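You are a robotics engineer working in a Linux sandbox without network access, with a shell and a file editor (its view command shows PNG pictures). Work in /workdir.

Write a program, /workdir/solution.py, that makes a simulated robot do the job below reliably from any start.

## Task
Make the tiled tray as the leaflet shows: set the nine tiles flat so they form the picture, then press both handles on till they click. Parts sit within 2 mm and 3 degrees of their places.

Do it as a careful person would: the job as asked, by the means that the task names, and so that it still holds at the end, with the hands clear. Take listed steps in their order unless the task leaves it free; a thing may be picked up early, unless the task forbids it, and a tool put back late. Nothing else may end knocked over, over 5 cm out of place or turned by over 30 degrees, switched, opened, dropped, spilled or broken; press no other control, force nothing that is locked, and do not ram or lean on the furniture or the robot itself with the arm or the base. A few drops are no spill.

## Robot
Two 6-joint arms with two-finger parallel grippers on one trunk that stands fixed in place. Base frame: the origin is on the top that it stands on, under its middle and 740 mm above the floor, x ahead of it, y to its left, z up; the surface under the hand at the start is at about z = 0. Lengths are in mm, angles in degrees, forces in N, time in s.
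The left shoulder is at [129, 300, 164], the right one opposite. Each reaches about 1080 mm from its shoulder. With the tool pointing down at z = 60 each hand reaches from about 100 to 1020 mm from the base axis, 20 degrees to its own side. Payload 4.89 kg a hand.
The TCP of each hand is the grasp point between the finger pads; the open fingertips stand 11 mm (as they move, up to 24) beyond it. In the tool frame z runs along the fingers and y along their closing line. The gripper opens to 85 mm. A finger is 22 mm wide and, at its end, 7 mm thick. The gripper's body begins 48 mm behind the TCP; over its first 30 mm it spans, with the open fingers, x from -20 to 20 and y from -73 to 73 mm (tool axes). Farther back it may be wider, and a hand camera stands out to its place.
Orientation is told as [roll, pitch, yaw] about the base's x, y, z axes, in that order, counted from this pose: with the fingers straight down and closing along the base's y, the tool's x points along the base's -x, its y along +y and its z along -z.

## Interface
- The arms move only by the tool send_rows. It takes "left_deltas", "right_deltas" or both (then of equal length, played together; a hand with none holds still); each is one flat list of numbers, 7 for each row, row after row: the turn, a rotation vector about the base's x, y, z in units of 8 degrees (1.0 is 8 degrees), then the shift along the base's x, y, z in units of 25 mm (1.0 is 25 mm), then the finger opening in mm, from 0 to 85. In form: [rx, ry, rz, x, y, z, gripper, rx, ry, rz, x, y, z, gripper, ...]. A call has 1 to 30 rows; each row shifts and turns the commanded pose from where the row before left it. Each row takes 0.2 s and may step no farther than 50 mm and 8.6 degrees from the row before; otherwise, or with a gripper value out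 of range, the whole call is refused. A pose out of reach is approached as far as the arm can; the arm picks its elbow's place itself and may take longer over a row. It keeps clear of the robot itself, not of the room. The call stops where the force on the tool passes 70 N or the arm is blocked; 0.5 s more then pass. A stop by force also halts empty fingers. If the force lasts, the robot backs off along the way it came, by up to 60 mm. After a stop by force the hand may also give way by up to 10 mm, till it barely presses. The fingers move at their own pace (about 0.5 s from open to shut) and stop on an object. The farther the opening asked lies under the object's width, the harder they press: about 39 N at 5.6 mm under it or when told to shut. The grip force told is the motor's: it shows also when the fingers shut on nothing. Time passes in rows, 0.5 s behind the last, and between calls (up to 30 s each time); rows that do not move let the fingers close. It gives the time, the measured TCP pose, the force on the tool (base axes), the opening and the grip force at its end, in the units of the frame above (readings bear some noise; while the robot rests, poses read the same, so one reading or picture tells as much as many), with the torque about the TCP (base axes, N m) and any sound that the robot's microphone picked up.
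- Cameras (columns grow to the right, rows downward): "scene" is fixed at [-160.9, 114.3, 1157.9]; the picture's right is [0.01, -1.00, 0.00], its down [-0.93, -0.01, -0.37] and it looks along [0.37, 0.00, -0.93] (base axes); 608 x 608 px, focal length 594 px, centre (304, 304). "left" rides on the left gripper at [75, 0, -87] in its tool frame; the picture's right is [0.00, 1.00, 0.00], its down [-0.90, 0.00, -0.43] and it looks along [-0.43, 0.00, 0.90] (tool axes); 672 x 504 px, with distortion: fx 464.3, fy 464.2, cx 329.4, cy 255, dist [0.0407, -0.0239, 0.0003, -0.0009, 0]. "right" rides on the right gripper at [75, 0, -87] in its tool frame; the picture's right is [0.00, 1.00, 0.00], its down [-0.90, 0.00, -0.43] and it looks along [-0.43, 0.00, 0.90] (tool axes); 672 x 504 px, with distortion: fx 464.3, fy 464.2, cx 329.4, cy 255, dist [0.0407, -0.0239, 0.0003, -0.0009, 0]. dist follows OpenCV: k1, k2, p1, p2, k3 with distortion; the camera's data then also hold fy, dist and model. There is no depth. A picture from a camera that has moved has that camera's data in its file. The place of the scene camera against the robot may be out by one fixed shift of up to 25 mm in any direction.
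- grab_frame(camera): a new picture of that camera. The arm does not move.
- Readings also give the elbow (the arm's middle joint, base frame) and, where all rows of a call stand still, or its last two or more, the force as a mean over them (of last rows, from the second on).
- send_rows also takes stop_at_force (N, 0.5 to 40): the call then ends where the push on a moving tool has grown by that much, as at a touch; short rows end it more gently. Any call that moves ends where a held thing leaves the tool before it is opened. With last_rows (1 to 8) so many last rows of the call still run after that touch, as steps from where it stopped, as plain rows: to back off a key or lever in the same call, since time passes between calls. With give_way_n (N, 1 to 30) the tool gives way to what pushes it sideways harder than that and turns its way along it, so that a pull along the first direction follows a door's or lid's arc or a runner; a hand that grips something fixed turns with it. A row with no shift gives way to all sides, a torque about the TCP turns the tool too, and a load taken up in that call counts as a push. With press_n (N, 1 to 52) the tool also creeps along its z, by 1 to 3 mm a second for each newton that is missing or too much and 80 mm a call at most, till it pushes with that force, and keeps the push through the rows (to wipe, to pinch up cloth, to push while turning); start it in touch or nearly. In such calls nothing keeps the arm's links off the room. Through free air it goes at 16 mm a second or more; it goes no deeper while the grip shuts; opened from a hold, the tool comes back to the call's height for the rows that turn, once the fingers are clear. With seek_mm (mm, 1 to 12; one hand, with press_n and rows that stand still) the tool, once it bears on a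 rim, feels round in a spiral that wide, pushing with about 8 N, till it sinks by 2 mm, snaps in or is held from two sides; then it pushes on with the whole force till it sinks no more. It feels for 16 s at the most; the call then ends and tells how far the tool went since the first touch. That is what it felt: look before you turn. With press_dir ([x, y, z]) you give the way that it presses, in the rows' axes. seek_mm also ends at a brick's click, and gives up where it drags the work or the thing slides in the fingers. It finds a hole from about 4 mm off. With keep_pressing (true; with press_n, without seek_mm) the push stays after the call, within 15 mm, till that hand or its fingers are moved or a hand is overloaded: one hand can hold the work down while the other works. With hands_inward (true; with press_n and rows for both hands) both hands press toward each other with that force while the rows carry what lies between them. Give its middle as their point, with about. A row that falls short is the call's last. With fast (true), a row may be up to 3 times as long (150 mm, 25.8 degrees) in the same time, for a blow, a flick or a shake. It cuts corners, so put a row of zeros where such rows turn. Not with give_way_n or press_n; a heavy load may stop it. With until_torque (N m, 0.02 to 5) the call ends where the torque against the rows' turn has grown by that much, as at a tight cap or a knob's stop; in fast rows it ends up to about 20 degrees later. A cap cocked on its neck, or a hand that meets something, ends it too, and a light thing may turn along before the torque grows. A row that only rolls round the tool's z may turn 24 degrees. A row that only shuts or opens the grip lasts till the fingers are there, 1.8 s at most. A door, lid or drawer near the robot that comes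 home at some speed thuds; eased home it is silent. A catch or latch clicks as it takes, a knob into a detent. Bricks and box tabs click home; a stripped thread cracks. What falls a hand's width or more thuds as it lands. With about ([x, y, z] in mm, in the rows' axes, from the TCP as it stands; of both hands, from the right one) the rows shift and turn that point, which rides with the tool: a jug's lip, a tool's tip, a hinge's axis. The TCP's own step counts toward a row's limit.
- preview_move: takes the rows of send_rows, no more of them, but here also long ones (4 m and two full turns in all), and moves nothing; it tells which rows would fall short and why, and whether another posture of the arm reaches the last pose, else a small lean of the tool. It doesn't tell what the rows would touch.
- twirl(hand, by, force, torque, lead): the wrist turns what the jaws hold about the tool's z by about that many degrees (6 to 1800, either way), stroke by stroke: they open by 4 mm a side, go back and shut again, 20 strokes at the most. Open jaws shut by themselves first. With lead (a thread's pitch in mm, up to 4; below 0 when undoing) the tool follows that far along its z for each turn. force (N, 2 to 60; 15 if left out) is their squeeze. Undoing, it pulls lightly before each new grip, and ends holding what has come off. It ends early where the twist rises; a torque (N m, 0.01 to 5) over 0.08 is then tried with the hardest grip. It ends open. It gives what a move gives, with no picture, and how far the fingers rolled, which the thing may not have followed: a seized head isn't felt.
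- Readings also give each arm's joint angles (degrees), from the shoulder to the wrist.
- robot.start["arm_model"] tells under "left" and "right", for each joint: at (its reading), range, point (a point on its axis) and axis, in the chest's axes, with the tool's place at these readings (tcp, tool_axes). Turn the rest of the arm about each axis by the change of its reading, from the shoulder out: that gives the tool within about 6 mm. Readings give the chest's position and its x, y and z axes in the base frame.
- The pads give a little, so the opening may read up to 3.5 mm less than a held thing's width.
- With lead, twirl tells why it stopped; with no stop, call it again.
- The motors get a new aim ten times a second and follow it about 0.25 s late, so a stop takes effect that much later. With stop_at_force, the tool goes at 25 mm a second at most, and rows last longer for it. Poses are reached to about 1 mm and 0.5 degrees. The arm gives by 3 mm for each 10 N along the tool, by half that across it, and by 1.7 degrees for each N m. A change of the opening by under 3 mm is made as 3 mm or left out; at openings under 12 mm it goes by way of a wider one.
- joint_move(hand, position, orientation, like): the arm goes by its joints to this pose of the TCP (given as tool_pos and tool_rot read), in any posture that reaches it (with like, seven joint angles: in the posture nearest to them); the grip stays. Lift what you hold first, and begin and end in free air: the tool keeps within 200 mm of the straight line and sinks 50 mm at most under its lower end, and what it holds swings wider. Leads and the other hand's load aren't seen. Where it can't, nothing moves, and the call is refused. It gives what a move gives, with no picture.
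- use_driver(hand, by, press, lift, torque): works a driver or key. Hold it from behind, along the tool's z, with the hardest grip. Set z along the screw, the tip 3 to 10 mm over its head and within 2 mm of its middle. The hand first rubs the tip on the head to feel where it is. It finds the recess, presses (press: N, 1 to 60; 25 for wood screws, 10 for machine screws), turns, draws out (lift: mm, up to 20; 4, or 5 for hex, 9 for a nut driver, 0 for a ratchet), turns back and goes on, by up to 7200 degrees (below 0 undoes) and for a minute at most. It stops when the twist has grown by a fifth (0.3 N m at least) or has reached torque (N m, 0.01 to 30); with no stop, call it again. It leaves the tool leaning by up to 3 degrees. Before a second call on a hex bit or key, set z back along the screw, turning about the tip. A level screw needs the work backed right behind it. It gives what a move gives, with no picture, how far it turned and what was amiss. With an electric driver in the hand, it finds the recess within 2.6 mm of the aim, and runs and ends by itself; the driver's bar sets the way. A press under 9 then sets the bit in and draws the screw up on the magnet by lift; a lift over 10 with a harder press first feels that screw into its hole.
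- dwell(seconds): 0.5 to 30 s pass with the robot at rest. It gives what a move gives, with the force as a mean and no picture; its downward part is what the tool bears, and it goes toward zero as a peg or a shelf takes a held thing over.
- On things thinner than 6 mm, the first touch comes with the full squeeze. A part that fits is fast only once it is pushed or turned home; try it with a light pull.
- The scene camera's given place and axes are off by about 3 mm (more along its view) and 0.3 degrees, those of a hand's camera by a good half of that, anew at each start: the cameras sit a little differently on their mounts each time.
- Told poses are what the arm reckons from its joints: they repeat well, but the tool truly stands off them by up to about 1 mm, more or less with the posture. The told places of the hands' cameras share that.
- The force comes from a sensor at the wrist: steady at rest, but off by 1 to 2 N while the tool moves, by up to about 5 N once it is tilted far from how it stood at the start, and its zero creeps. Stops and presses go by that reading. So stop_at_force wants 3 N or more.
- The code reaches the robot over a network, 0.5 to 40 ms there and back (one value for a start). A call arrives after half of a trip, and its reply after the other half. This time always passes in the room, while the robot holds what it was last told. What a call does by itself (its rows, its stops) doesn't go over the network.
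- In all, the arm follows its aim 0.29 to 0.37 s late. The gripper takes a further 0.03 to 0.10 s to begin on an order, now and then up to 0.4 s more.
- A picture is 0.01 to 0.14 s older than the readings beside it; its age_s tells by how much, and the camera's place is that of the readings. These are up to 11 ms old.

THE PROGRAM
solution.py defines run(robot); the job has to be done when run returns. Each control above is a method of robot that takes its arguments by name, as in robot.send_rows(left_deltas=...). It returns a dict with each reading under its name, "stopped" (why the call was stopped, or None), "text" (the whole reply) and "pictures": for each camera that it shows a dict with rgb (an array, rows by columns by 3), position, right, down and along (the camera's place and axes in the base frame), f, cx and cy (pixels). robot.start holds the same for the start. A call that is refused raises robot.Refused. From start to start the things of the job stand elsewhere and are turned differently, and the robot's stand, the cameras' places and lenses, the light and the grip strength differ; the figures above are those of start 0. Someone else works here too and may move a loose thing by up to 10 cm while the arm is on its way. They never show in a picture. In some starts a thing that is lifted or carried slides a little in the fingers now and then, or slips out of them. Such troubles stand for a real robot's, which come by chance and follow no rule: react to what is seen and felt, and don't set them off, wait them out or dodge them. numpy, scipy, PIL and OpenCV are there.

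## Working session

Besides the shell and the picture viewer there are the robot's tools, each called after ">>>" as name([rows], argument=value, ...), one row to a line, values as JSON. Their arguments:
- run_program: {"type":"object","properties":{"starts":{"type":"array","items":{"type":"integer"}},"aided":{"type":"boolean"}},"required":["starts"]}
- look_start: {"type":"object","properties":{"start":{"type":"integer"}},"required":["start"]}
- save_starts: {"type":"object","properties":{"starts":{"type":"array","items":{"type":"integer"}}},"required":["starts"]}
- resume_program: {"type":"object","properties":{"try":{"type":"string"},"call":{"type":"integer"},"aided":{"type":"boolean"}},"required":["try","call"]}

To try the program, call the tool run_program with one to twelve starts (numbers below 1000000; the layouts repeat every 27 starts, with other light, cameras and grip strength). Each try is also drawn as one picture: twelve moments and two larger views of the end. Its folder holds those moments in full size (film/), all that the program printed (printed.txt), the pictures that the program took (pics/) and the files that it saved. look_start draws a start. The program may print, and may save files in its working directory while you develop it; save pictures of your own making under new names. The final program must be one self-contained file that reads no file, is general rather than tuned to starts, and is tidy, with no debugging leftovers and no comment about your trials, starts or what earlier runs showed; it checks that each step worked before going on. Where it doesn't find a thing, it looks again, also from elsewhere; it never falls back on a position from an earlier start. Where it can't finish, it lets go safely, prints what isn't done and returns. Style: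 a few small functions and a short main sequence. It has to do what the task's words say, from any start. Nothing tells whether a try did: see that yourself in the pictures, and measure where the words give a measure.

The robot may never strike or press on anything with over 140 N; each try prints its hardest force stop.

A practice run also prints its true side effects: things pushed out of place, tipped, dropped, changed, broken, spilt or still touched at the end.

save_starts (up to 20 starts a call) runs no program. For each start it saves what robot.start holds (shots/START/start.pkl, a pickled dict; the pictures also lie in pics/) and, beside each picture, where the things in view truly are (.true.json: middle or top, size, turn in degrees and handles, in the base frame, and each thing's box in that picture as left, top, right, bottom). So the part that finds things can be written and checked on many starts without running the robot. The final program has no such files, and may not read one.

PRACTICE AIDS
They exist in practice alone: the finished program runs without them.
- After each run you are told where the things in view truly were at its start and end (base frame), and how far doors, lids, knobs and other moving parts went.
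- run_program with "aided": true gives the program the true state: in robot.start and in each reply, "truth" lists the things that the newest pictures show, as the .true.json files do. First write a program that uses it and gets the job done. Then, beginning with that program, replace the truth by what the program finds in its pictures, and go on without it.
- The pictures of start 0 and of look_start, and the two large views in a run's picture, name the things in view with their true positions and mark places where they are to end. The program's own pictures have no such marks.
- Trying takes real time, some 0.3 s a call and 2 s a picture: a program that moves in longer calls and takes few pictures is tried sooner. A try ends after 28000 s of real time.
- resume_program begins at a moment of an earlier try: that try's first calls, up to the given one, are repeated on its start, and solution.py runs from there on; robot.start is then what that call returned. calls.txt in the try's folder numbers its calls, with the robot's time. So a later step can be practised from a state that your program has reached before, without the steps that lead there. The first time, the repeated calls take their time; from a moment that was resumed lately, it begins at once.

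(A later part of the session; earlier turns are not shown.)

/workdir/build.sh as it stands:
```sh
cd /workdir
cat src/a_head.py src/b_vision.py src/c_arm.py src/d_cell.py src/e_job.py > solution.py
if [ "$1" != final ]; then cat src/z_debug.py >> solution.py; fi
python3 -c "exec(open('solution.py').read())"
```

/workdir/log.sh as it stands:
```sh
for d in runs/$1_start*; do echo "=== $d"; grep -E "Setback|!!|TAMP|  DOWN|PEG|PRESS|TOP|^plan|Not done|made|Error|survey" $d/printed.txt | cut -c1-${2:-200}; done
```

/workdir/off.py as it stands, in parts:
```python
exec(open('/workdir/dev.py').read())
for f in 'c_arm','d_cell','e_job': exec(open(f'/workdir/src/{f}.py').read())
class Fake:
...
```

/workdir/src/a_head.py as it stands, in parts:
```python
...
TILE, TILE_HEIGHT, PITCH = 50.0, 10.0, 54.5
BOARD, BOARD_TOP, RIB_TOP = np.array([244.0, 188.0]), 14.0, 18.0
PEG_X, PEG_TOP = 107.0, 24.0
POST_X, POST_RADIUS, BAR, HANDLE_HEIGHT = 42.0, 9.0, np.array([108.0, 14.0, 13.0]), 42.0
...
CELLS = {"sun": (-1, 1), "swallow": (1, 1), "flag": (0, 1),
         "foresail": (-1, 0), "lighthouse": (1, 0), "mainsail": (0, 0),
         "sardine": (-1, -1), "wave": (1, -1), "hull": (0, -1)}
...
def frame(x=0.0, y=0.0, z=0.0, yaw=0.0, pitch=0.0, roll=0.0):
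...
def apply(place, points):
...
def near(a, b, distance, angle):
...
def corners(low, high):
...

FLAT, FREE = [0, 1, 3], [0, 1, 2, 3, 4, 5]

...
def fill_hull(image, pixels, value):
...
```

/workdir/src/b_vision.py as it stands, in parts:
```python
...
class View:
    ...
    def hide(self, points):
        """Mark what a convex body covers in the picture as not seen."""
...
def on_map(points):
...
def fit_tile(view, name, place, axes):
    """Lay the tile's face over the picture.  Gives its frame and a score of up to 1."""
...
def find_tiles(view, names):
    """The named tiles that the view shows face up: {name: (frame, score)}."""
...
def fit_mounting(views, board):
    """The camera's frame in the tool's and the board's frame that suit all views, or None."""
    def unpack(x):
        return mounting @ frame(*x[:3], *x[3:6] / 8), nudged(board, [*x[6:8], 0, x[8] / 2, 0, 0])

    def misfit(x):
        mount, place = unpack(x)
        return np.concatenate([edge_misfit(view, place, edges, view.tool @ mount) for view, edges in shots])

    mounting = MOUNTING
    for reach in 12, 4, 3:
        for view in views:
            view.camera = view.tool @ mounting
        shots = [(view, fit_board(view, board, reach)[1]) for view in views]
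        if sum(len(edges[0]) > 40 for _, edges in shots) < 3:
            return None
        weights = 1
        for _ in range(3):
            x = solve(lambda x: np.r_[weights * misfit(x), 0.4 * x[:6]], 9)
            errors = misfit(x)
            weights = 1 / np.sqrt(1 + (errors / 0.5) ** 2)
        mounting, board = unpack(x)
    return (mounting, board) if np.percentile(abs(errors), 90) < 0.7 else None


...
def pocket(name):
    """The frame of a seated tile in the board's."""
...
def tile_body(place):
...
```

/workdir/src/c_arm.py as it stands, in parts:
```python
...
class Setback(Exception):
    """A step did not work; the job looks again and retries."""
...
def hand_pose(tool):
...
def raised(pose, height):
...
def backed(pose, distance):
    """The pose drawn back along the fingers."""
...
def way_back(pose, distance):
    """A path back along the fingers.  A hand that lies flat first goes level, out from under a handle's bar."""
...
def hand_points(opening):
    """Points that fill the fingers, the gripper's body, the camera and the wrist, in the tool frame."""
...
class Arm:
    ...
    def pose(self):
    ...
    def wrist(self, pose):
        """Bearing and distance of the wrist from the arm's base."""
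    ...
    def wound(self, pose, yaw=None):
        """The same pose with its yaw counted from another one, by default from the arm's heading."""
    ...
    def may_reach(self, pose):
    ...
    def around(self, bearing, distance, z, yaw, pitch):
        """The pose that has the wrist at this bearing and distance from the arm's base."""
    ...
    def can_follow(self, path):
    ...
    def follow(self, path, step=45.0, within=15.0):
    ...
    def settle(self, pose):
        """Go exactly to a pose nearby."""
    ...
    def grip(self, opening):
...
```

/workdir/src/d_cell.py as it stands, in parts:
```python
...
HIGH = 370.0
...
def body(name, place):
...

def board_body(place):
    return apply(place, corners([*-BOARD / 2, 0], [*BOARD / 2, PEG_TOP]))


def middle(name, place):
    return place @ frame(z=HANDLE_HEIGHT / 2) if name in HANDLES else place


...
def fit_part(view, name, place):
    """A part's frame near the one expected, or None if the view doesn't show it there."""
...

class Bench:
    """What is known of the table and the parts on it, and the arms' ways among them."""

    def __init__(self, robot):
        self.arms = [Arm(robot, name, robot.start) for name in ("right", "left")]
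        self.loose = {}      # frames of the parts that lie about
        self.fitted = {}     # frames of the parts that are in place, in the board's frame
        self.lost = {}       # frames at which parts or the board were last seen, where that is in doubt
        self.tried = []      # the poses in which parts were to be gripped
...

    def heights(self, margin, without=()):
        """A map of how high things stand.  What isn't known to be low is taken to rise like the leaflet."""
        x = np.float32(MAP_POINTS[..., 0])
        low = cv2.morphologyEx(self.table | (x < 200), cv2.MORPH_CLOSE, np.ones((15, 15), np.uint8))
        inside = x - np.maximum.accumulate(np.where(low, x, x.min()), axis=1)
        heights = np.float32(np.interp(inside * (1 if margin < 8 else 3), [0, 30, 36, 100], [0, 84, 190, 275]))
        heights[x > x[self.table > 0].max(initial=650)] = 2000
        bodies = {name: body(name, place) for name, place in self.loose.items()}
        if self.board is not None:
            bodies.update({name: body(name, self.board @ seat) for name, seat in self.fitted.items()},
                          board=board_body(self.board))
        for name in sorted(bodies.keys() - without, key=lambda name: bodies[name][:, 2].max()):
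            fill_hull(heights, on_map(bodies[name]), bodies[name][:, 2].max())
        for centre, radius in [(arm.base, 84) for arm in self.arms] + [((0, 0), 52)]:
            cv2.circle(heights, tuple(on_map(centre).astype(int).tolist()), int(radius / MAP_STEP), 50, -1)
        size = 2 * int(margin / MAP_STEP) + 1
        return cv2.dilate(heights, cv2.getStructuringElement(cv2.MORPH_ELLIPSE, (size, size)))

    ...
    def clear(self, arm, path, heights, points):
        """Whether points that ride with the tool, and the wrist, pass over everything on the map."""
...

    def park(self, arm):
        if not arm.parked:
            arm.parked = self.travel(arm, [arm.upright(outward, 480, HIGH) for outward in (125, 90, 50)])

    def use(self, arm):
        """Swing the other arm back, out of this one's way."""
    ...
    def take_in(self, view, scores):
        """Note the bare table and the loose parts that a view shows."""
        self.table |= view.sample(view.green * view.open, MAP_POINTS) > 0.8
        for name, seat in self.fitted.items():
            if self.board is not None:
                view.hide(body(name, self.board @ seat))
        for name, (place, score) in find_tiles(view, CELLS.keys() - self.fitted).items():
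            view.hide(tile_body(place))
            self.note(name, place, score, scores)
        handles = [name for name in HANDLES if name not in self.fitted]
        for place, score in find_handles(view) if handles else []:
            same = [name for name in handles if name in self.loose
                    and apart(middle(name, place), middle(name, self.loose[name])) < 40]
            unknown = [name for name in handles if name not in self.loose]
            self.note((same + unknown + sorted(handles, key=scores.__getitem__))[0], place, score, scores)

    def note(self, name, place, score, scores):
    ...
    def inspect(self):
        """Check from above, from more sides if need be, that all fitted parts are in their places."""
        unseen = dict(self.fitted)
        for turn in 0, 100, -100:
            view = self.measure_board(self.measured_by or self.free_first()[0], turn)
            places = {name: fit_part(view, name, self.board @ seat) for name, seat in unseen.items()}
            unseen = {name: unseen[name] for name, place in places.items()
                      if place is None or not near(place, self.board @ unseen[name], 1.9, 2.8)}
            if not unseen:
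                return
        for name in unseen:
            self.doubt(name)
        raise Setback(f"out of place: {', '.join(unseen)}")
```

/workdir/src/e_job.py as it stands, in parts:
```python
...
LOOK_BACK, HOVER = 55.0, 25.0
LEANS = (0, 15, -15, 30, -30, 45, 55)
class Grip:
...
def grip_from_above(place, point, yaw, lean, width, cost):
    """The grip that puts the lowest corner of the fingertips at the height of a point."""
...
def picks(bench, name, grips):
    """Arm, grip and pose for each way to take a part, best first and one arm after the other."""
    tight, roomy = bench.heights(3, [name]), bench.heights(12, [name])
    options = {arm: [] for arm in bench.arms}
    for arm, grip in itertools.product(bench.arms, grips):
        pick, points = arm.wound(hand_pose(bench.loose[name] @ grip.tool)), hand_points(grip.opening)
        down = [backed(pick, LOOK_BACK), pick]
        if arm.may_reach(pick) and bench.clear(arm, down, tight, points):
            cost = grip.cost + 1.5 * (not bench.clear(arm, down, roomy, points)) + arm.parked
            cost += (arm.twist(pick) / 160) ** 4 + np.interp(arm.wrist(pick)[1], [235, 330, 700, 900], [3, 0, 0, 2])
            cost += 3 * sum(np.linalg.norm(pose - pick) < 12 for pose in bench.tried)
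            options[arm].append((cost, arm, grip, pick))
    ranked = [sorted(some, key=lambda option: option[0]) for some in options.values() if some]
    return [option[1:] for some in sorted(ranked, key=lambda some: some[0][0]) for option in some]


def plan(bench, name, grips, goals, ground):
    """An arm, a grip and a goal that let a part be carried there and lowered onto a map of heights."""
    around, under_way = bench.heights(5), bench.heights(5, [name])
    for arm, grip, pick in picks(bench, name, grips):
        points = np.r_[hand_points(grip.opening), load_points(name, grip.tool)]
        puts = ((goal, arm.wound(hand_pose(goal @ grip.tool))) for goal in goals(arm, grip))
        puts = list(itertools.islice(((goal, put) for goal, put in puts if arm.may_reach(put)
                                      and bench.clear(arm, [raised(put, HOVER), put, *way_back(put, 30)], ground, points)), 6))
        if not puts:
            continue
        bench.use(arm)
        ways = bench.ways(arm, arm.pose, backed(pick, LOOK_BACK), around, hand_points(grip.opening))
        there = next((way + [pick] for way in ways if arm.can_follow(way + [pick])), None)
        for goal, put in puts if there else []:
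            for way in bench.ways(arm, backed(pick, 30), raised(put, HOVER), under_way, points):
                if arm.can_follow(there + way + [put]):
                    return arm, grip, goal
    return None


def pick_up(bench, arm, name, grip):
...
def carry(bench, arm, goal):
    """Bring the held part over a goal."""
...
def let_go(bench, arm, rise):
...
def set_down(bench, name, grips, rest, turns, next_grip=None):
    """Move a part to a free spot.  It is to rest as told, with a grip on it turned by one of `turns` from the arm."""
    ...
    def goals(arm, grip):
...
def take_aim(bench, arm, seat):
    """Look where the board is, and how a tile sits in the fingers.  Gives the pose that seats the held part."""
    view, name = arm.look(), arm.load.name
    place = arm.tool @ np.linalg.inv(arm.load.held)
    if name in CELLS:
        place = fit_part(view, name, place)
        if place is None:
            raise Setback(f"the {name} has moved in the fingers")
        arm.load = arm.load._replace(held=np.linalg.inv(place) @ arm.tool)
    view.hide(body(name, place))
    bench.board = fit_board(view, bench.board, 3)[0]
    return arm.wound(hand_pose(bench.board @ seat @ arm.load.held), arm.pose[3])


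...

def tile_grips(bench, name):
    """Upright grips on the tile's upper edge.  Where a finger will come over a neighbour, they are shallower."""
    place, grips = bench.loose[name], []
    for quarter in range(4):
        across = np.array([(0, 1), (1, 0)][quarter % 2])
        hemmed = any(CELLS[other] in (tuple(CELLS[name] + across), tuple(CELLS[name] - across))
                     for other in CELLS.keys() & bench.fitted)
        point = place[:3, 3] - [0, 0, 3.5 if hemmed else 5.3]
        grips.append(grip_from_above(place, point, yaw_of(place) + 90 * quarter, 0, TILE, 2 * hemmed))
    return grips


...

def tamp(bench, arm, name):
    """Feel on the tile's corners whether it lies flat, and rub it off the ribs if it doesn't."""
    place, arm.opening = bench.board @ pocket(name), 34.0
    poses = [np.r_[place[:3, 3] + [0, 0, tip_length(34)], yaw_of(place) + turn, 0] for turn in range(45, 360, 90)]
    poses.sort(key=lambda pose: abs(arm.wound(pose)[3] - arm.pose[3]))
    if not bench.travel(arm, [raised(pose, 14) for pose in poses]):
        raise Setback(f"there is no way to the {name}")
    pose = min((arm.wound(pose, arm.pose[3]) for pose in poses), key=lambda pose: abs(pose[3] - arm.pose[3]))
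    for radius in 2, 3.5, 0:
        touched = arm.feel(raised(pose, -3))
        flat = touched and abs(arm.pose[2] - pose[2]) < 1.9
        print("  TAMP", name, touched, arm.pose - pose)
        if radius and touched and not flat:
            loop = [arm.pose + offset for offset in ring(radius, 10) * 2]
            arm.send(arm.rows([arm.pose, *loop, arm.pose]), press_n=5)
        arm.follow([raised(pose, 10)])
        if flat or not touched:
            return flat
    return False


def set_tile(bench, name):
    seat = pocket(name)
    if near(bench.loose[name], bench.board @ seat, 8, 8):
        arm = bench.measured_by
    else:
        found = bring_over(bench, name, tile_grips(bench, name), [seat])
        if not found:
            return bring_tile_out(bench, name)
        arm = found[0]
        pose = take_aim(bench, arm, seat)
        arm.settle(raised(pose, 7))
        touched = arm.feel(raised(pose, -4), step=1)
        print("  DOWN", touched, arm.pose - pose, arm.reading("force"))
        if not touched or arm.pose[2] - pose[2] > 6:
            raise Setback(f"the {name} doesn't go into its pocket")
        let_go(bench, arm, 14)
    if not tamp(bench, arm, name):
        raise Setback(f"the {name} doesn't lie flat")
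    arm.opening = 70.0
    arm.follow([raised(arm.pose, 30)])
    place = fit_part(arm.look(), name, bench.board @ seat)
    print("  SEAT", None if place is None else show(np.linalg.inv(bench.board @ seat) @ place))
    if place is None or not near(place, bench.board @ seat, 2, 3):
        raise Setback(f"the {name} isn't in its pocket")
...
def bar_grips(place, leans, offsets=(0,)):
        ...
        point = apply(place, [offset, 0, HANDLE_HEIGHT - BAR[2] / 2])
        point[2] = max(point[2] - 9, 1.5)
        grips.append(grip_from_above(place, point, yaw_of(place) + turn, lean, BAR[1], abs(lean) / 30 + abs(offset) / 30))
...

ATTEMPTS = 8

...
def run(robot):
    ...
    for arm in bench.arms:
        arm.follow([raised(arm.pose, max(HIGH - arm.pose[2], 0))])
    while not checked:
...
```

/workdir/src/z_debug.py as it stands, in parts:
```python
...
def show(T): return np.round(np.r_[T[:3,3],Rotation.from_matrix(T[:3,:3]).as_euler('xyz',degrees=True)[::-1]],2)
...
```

View /workdir/pics/a.png

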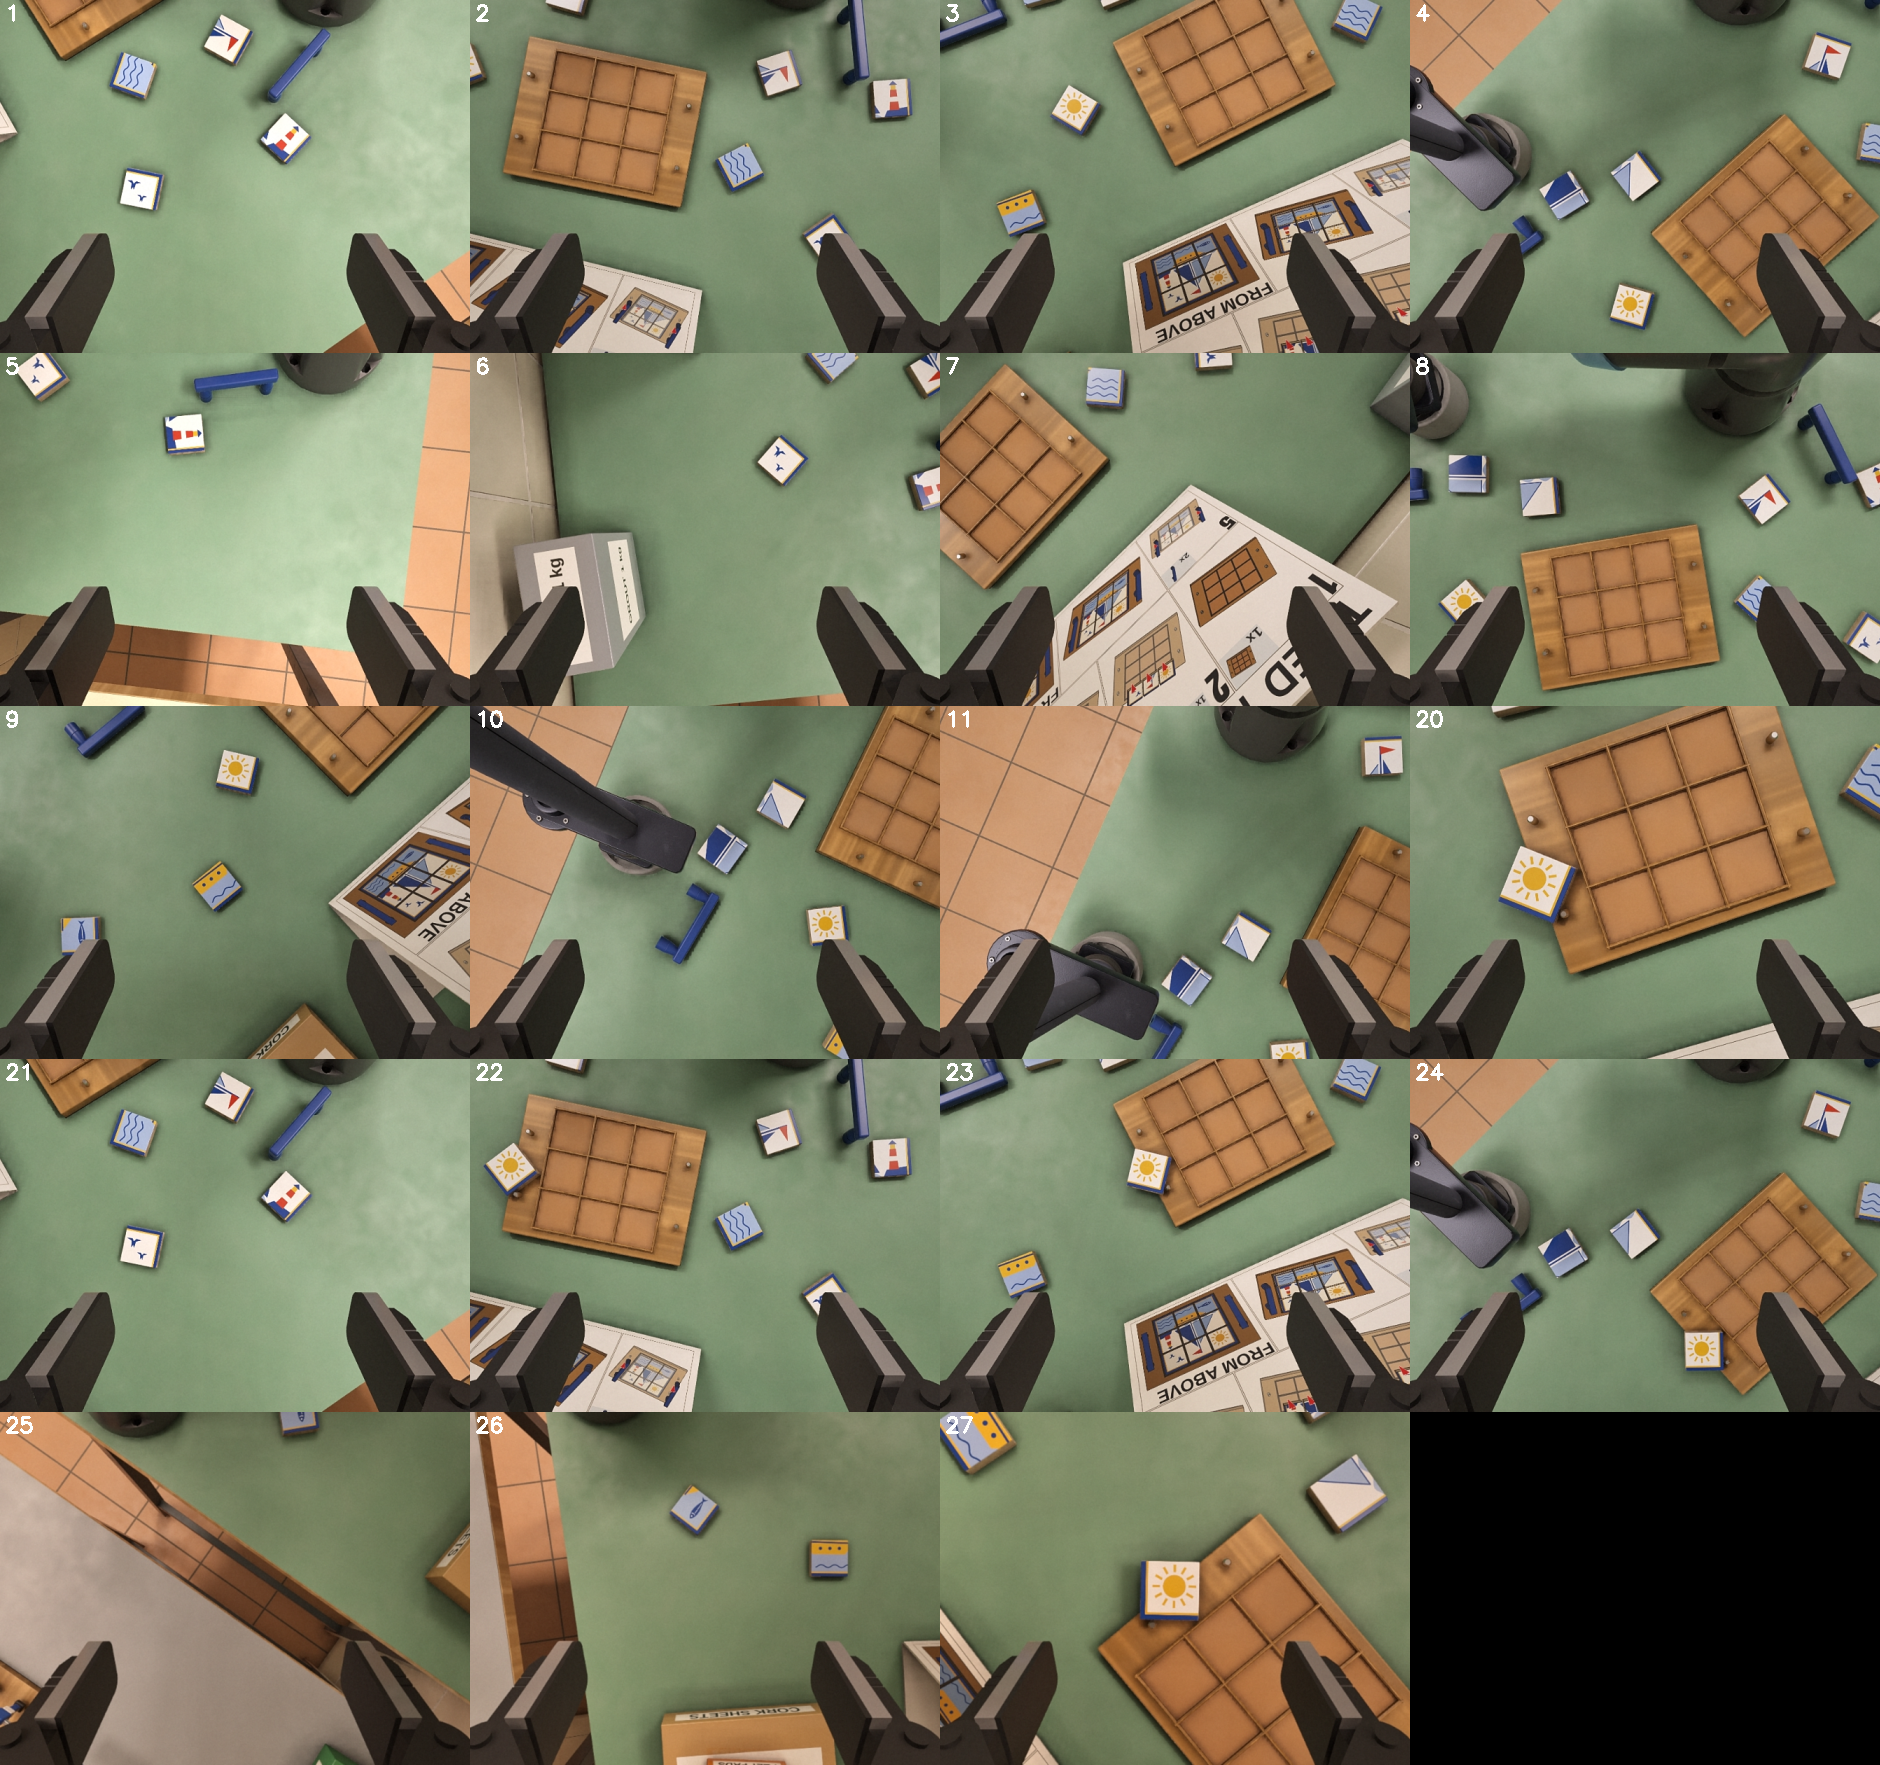

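```bash
cd /workdir && cat > ed.py <<'E'
def sub(f,a,b,n=1):
    s=open(f).read(); assert s.count(a)>=1,(f,a); open(f,'w').write(s.replace(a,b) if n==0 else s.replace(a,b,n))
def between(f,a,b,new):
    s=open(f).read(); i=s.index(a); j=s.index(b,i); open(f,'w').write(s[:i]+new+s[j:])
A,B,C,D,J,Z=['/workdir/src/'+f+'.py' for f in ('a_head','b_vision','c_arm','d_cell','e_job','z_debug')]
E
python3 - <<'E'
exec(open('ed.py').read())
between(D,"def board_body","def middle",'''def board_bodies(place):
    """The board as convex bodies: its plate, its ribs and its pegs."""
    boxes = [((0, 0), BOARD / 2, BOARD_TOP), ((0, 0), np.full(2, 1.55 * PITCH), RIB_TOP)]
    boxes += [(peg, np.full(2, 3), PEG_TOP) for peg in corners((-PEG_X, -POST_X), (PEG_X, POST_X))]
    return [apply(place, corners([*(centre - half), 0], [*(centre + half), top])) for centre, half, top in boxes]


''')
between(D,"        bodies = {name: body(name, place) for","        for centre, radius",'''        bodies = [body(name, place) for name, place in self.places().items() if name not in without]
        if self.board is not None and "board" not in without:
            bodies += board_bodies(self.board)
        for points in sorted(bodies, key=lambda points: points[:, 2].max()):
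            fill_hull(heights, on_map(points), points[:, 2].max())
''')
sub(D,"    def heights(",'''    def places(self):
        """The frames of all parts whose places are known."""
        return {**self.loose, **{name: self.board @ seat for name, seat in self.fitted.items() if self.board is not None}}

    def heights(''')
sub(D,"board_body(self.board)","board_bodies(self.board)[0]")
sub(D,"""        for name, seat in self.fitted.items():
            if self.board is not None:
                view.hide(body(name, self.board @ seat))
        for name, (place, score) in find_tiles(view, CELLS.keys() - self.fitted).items():
            view.hide(tile_body(place))
            self.note(name, place, score, scores)
""","""        if self.fitted and self.board is None:
            return
        for name, (place, score) in find_tiles(view, CELLS.keys() - self.fitted).items():
            self.note(name, place, score, scores)
        for name, place in self.places().items():
            if name in CELLS or name in self.fitted:
                view.hide(body(name, place))
""")
sub(D,"    def park(",'''    def draw_in(self, arm):
        """Raise the hand over everything, and bring it away from the far side of the table."""
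        high = raised(arm.pose, max(HIGH - arm.pose[2], 0))
        bearing, distance = arm.wrist(high)
        arm.follow([high, arm.around(bearing, min(distance, 450), *high[2:])], within=np.inf)

    def park(''')
sub(D,"unseen = dict(self.fitted)","unseen = {name: seat for name, seat in self.fitted.items() if name in CELLS}")
sub(D,"that all fitted parts are in","that all fitted tiles are in")
sub(D,"""        for turn in 0, 100, -100:
            view = self.measure""","""        for turn in 0, 100, -100:
            view = self.measure""")
sub(J,"arm.follow([raised(arm.pose, max(HIGH - arm.pose[2], 0))])","bench.draw_in(arm)")
between(J,"def tile_grips","def tamp",'''def tile_grips(leans, crowded=()):
    """Grips across a tile, best deep and upright, and not on the quarters that are crowded."""
    return [grip_from_above(np.eye(4), [0, 0, -depth], 90 * quarter, lean, TILE,
                            abs(lean) / 30 + (9.3 - depth) / 2 + 2 * (quarter % 2 in crowded))
            for quarter, lean, depth in itertools.product(range(4), leans, (9.3, 6, 3))]


def crowded_quarters(bench, name):
    """The turns of a grip, in quarters, that bring a finger down on a neighbour of the tile's pocket."""
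    steps = [tuple(abs(np.subtract(CELLS[other], CELLS[name]))) for other in CELLS.keys() & bench.fitted]
    return [quarter for quarter, step in enumerate([(0, 1), (1, 0)]) if step in steps]


def bring_tile_out(bench, name):
    """Move a tile that no upright hand can take to its pocket out to a better spot."""
    if not set_down(bench, name, tile_grips(LEANS), frame(z=TILE_HEIGHT), (0, 45, -45, 135, -135)):
        raise Setback(f"no arm can take the {name}")


''')
sub(J,"tile_grips(bench, name), [seat]","tile_grips([0], crowded_quarters(bench, name)), [seat]")
sub(J,"arm.settle(raised(pose, 7))","arm.settle(raised(pose, 13))")
sub(J,"arm.pose[2] - pose[2] > 6:\n            raise Setback(f\"the {name} doesn't go into","arm.pose[2] - pose[2] > 11.5:\n            raise Setback(f\"the {name} doesn't go into")
sub(J,"let_go(bench, arm, 14)","let_go(bench, arm, 16)")
sub(J,"    if near(bench.loose[name], bench.board @ seat, 8, 8):","    if near(bench.loose[name], bench.board @ seat, 4, 6):")
sub(J,"""            cost += 3 * sum(""","""            cost += 15 * abs((bench.loose[name] @ grip.tool)[2, 1])
            cost += 3 * sum(""")
sub(J,"point[2] = max(point[2] - 9, 1.5)","point[2] = max(point[2] - 14, 1.0)")
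sub(J,"ATTEMPTS = 8","ATTEMPTS = 15")
# low ways first
between(J,"        puts = ((goal, arm.wound","    return None\n",'''        puts = ((goal, arm.wound(hand_pose(goal @ grip.tool))) for goal in goals(arm, grip))
        puts = ((goal, put) for goal, put in puts if arm.may_reach(put)
                and bench.clear(arm, [raised(put, HOVER), put, *way_back(put, 30)], ground, points))
        carries = [(goal, way + [put]) for goal, put in itertools.islice(puts, 25) for way in
                   itertools.islice(bench.ways(arm, backed(pick, 30), raised(put, HOVER), under_way, points), 2)]
        if not carries:
            continue
        bench.use(arm)
        ways = bench.ways(arm, arm.pose, backed(pick, LOOK_BACK), around, hand_points(grip.opening))
        there = next((way + [pick] for way in ways if arm.can_follow(way + [pick])), None)
        carries.sort(key=lambda carry: max(pose[2] for pose in carry[1]) // 60)
        for goal, way in carries[:10] if there else []:
            if arm.can_follow(there + way):
                return arm, grip, goal
''')
sub(J,"""        place = fit_part(view, name, place)
        if place is None:
            raise Setback(f"the {name} has moved in the fingers")
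""","""        print("  INHAND", [(show(np.linalg.inv(place) @ p), round(s, 3)) for p, s in [max((fit_tile(view, name, frame(z=-slid) @ place, FREE) for slid in (0, 4, 8)), key=score_of)]])
        place = fit_held_tile(view, name, place)
        if place is None:
            raise Setback(f"the {name} has moved in the fingers")
""")
sub(D,"class Bench",'''def fit_held_tile(view, name, place):
    """The frame of a tile that may have slid down in the fingers, or None if it isn't seen there."""
    found, score = max((fit_tile(view, name, frame(z=-slid) @ place, UPRIGHT) for slid in (0, 4, 8)), key=score_of)
    if abs(found[2, 3] - place[2, 3]) < 1.5:
        found, score = fit_tile(view, name, place, FLAT)
    return found if score > 0.55 and near(found, place, 8, 4) else None


class Bench''')
sub(A,"FLAT, FREE = [0, 1, 3], [0, 1, 2, 3, 4, 5]","FLAT, UPRIGHT, FREE = [0, 1, 3], [0, 1, 2, 3], [0, 1, 2, 3, 4, 5]")
E
sed -i 's/Setback|!!/Setback|INHAND|!!/' log.sh; sh build.sh
```

```text
(no output)
```

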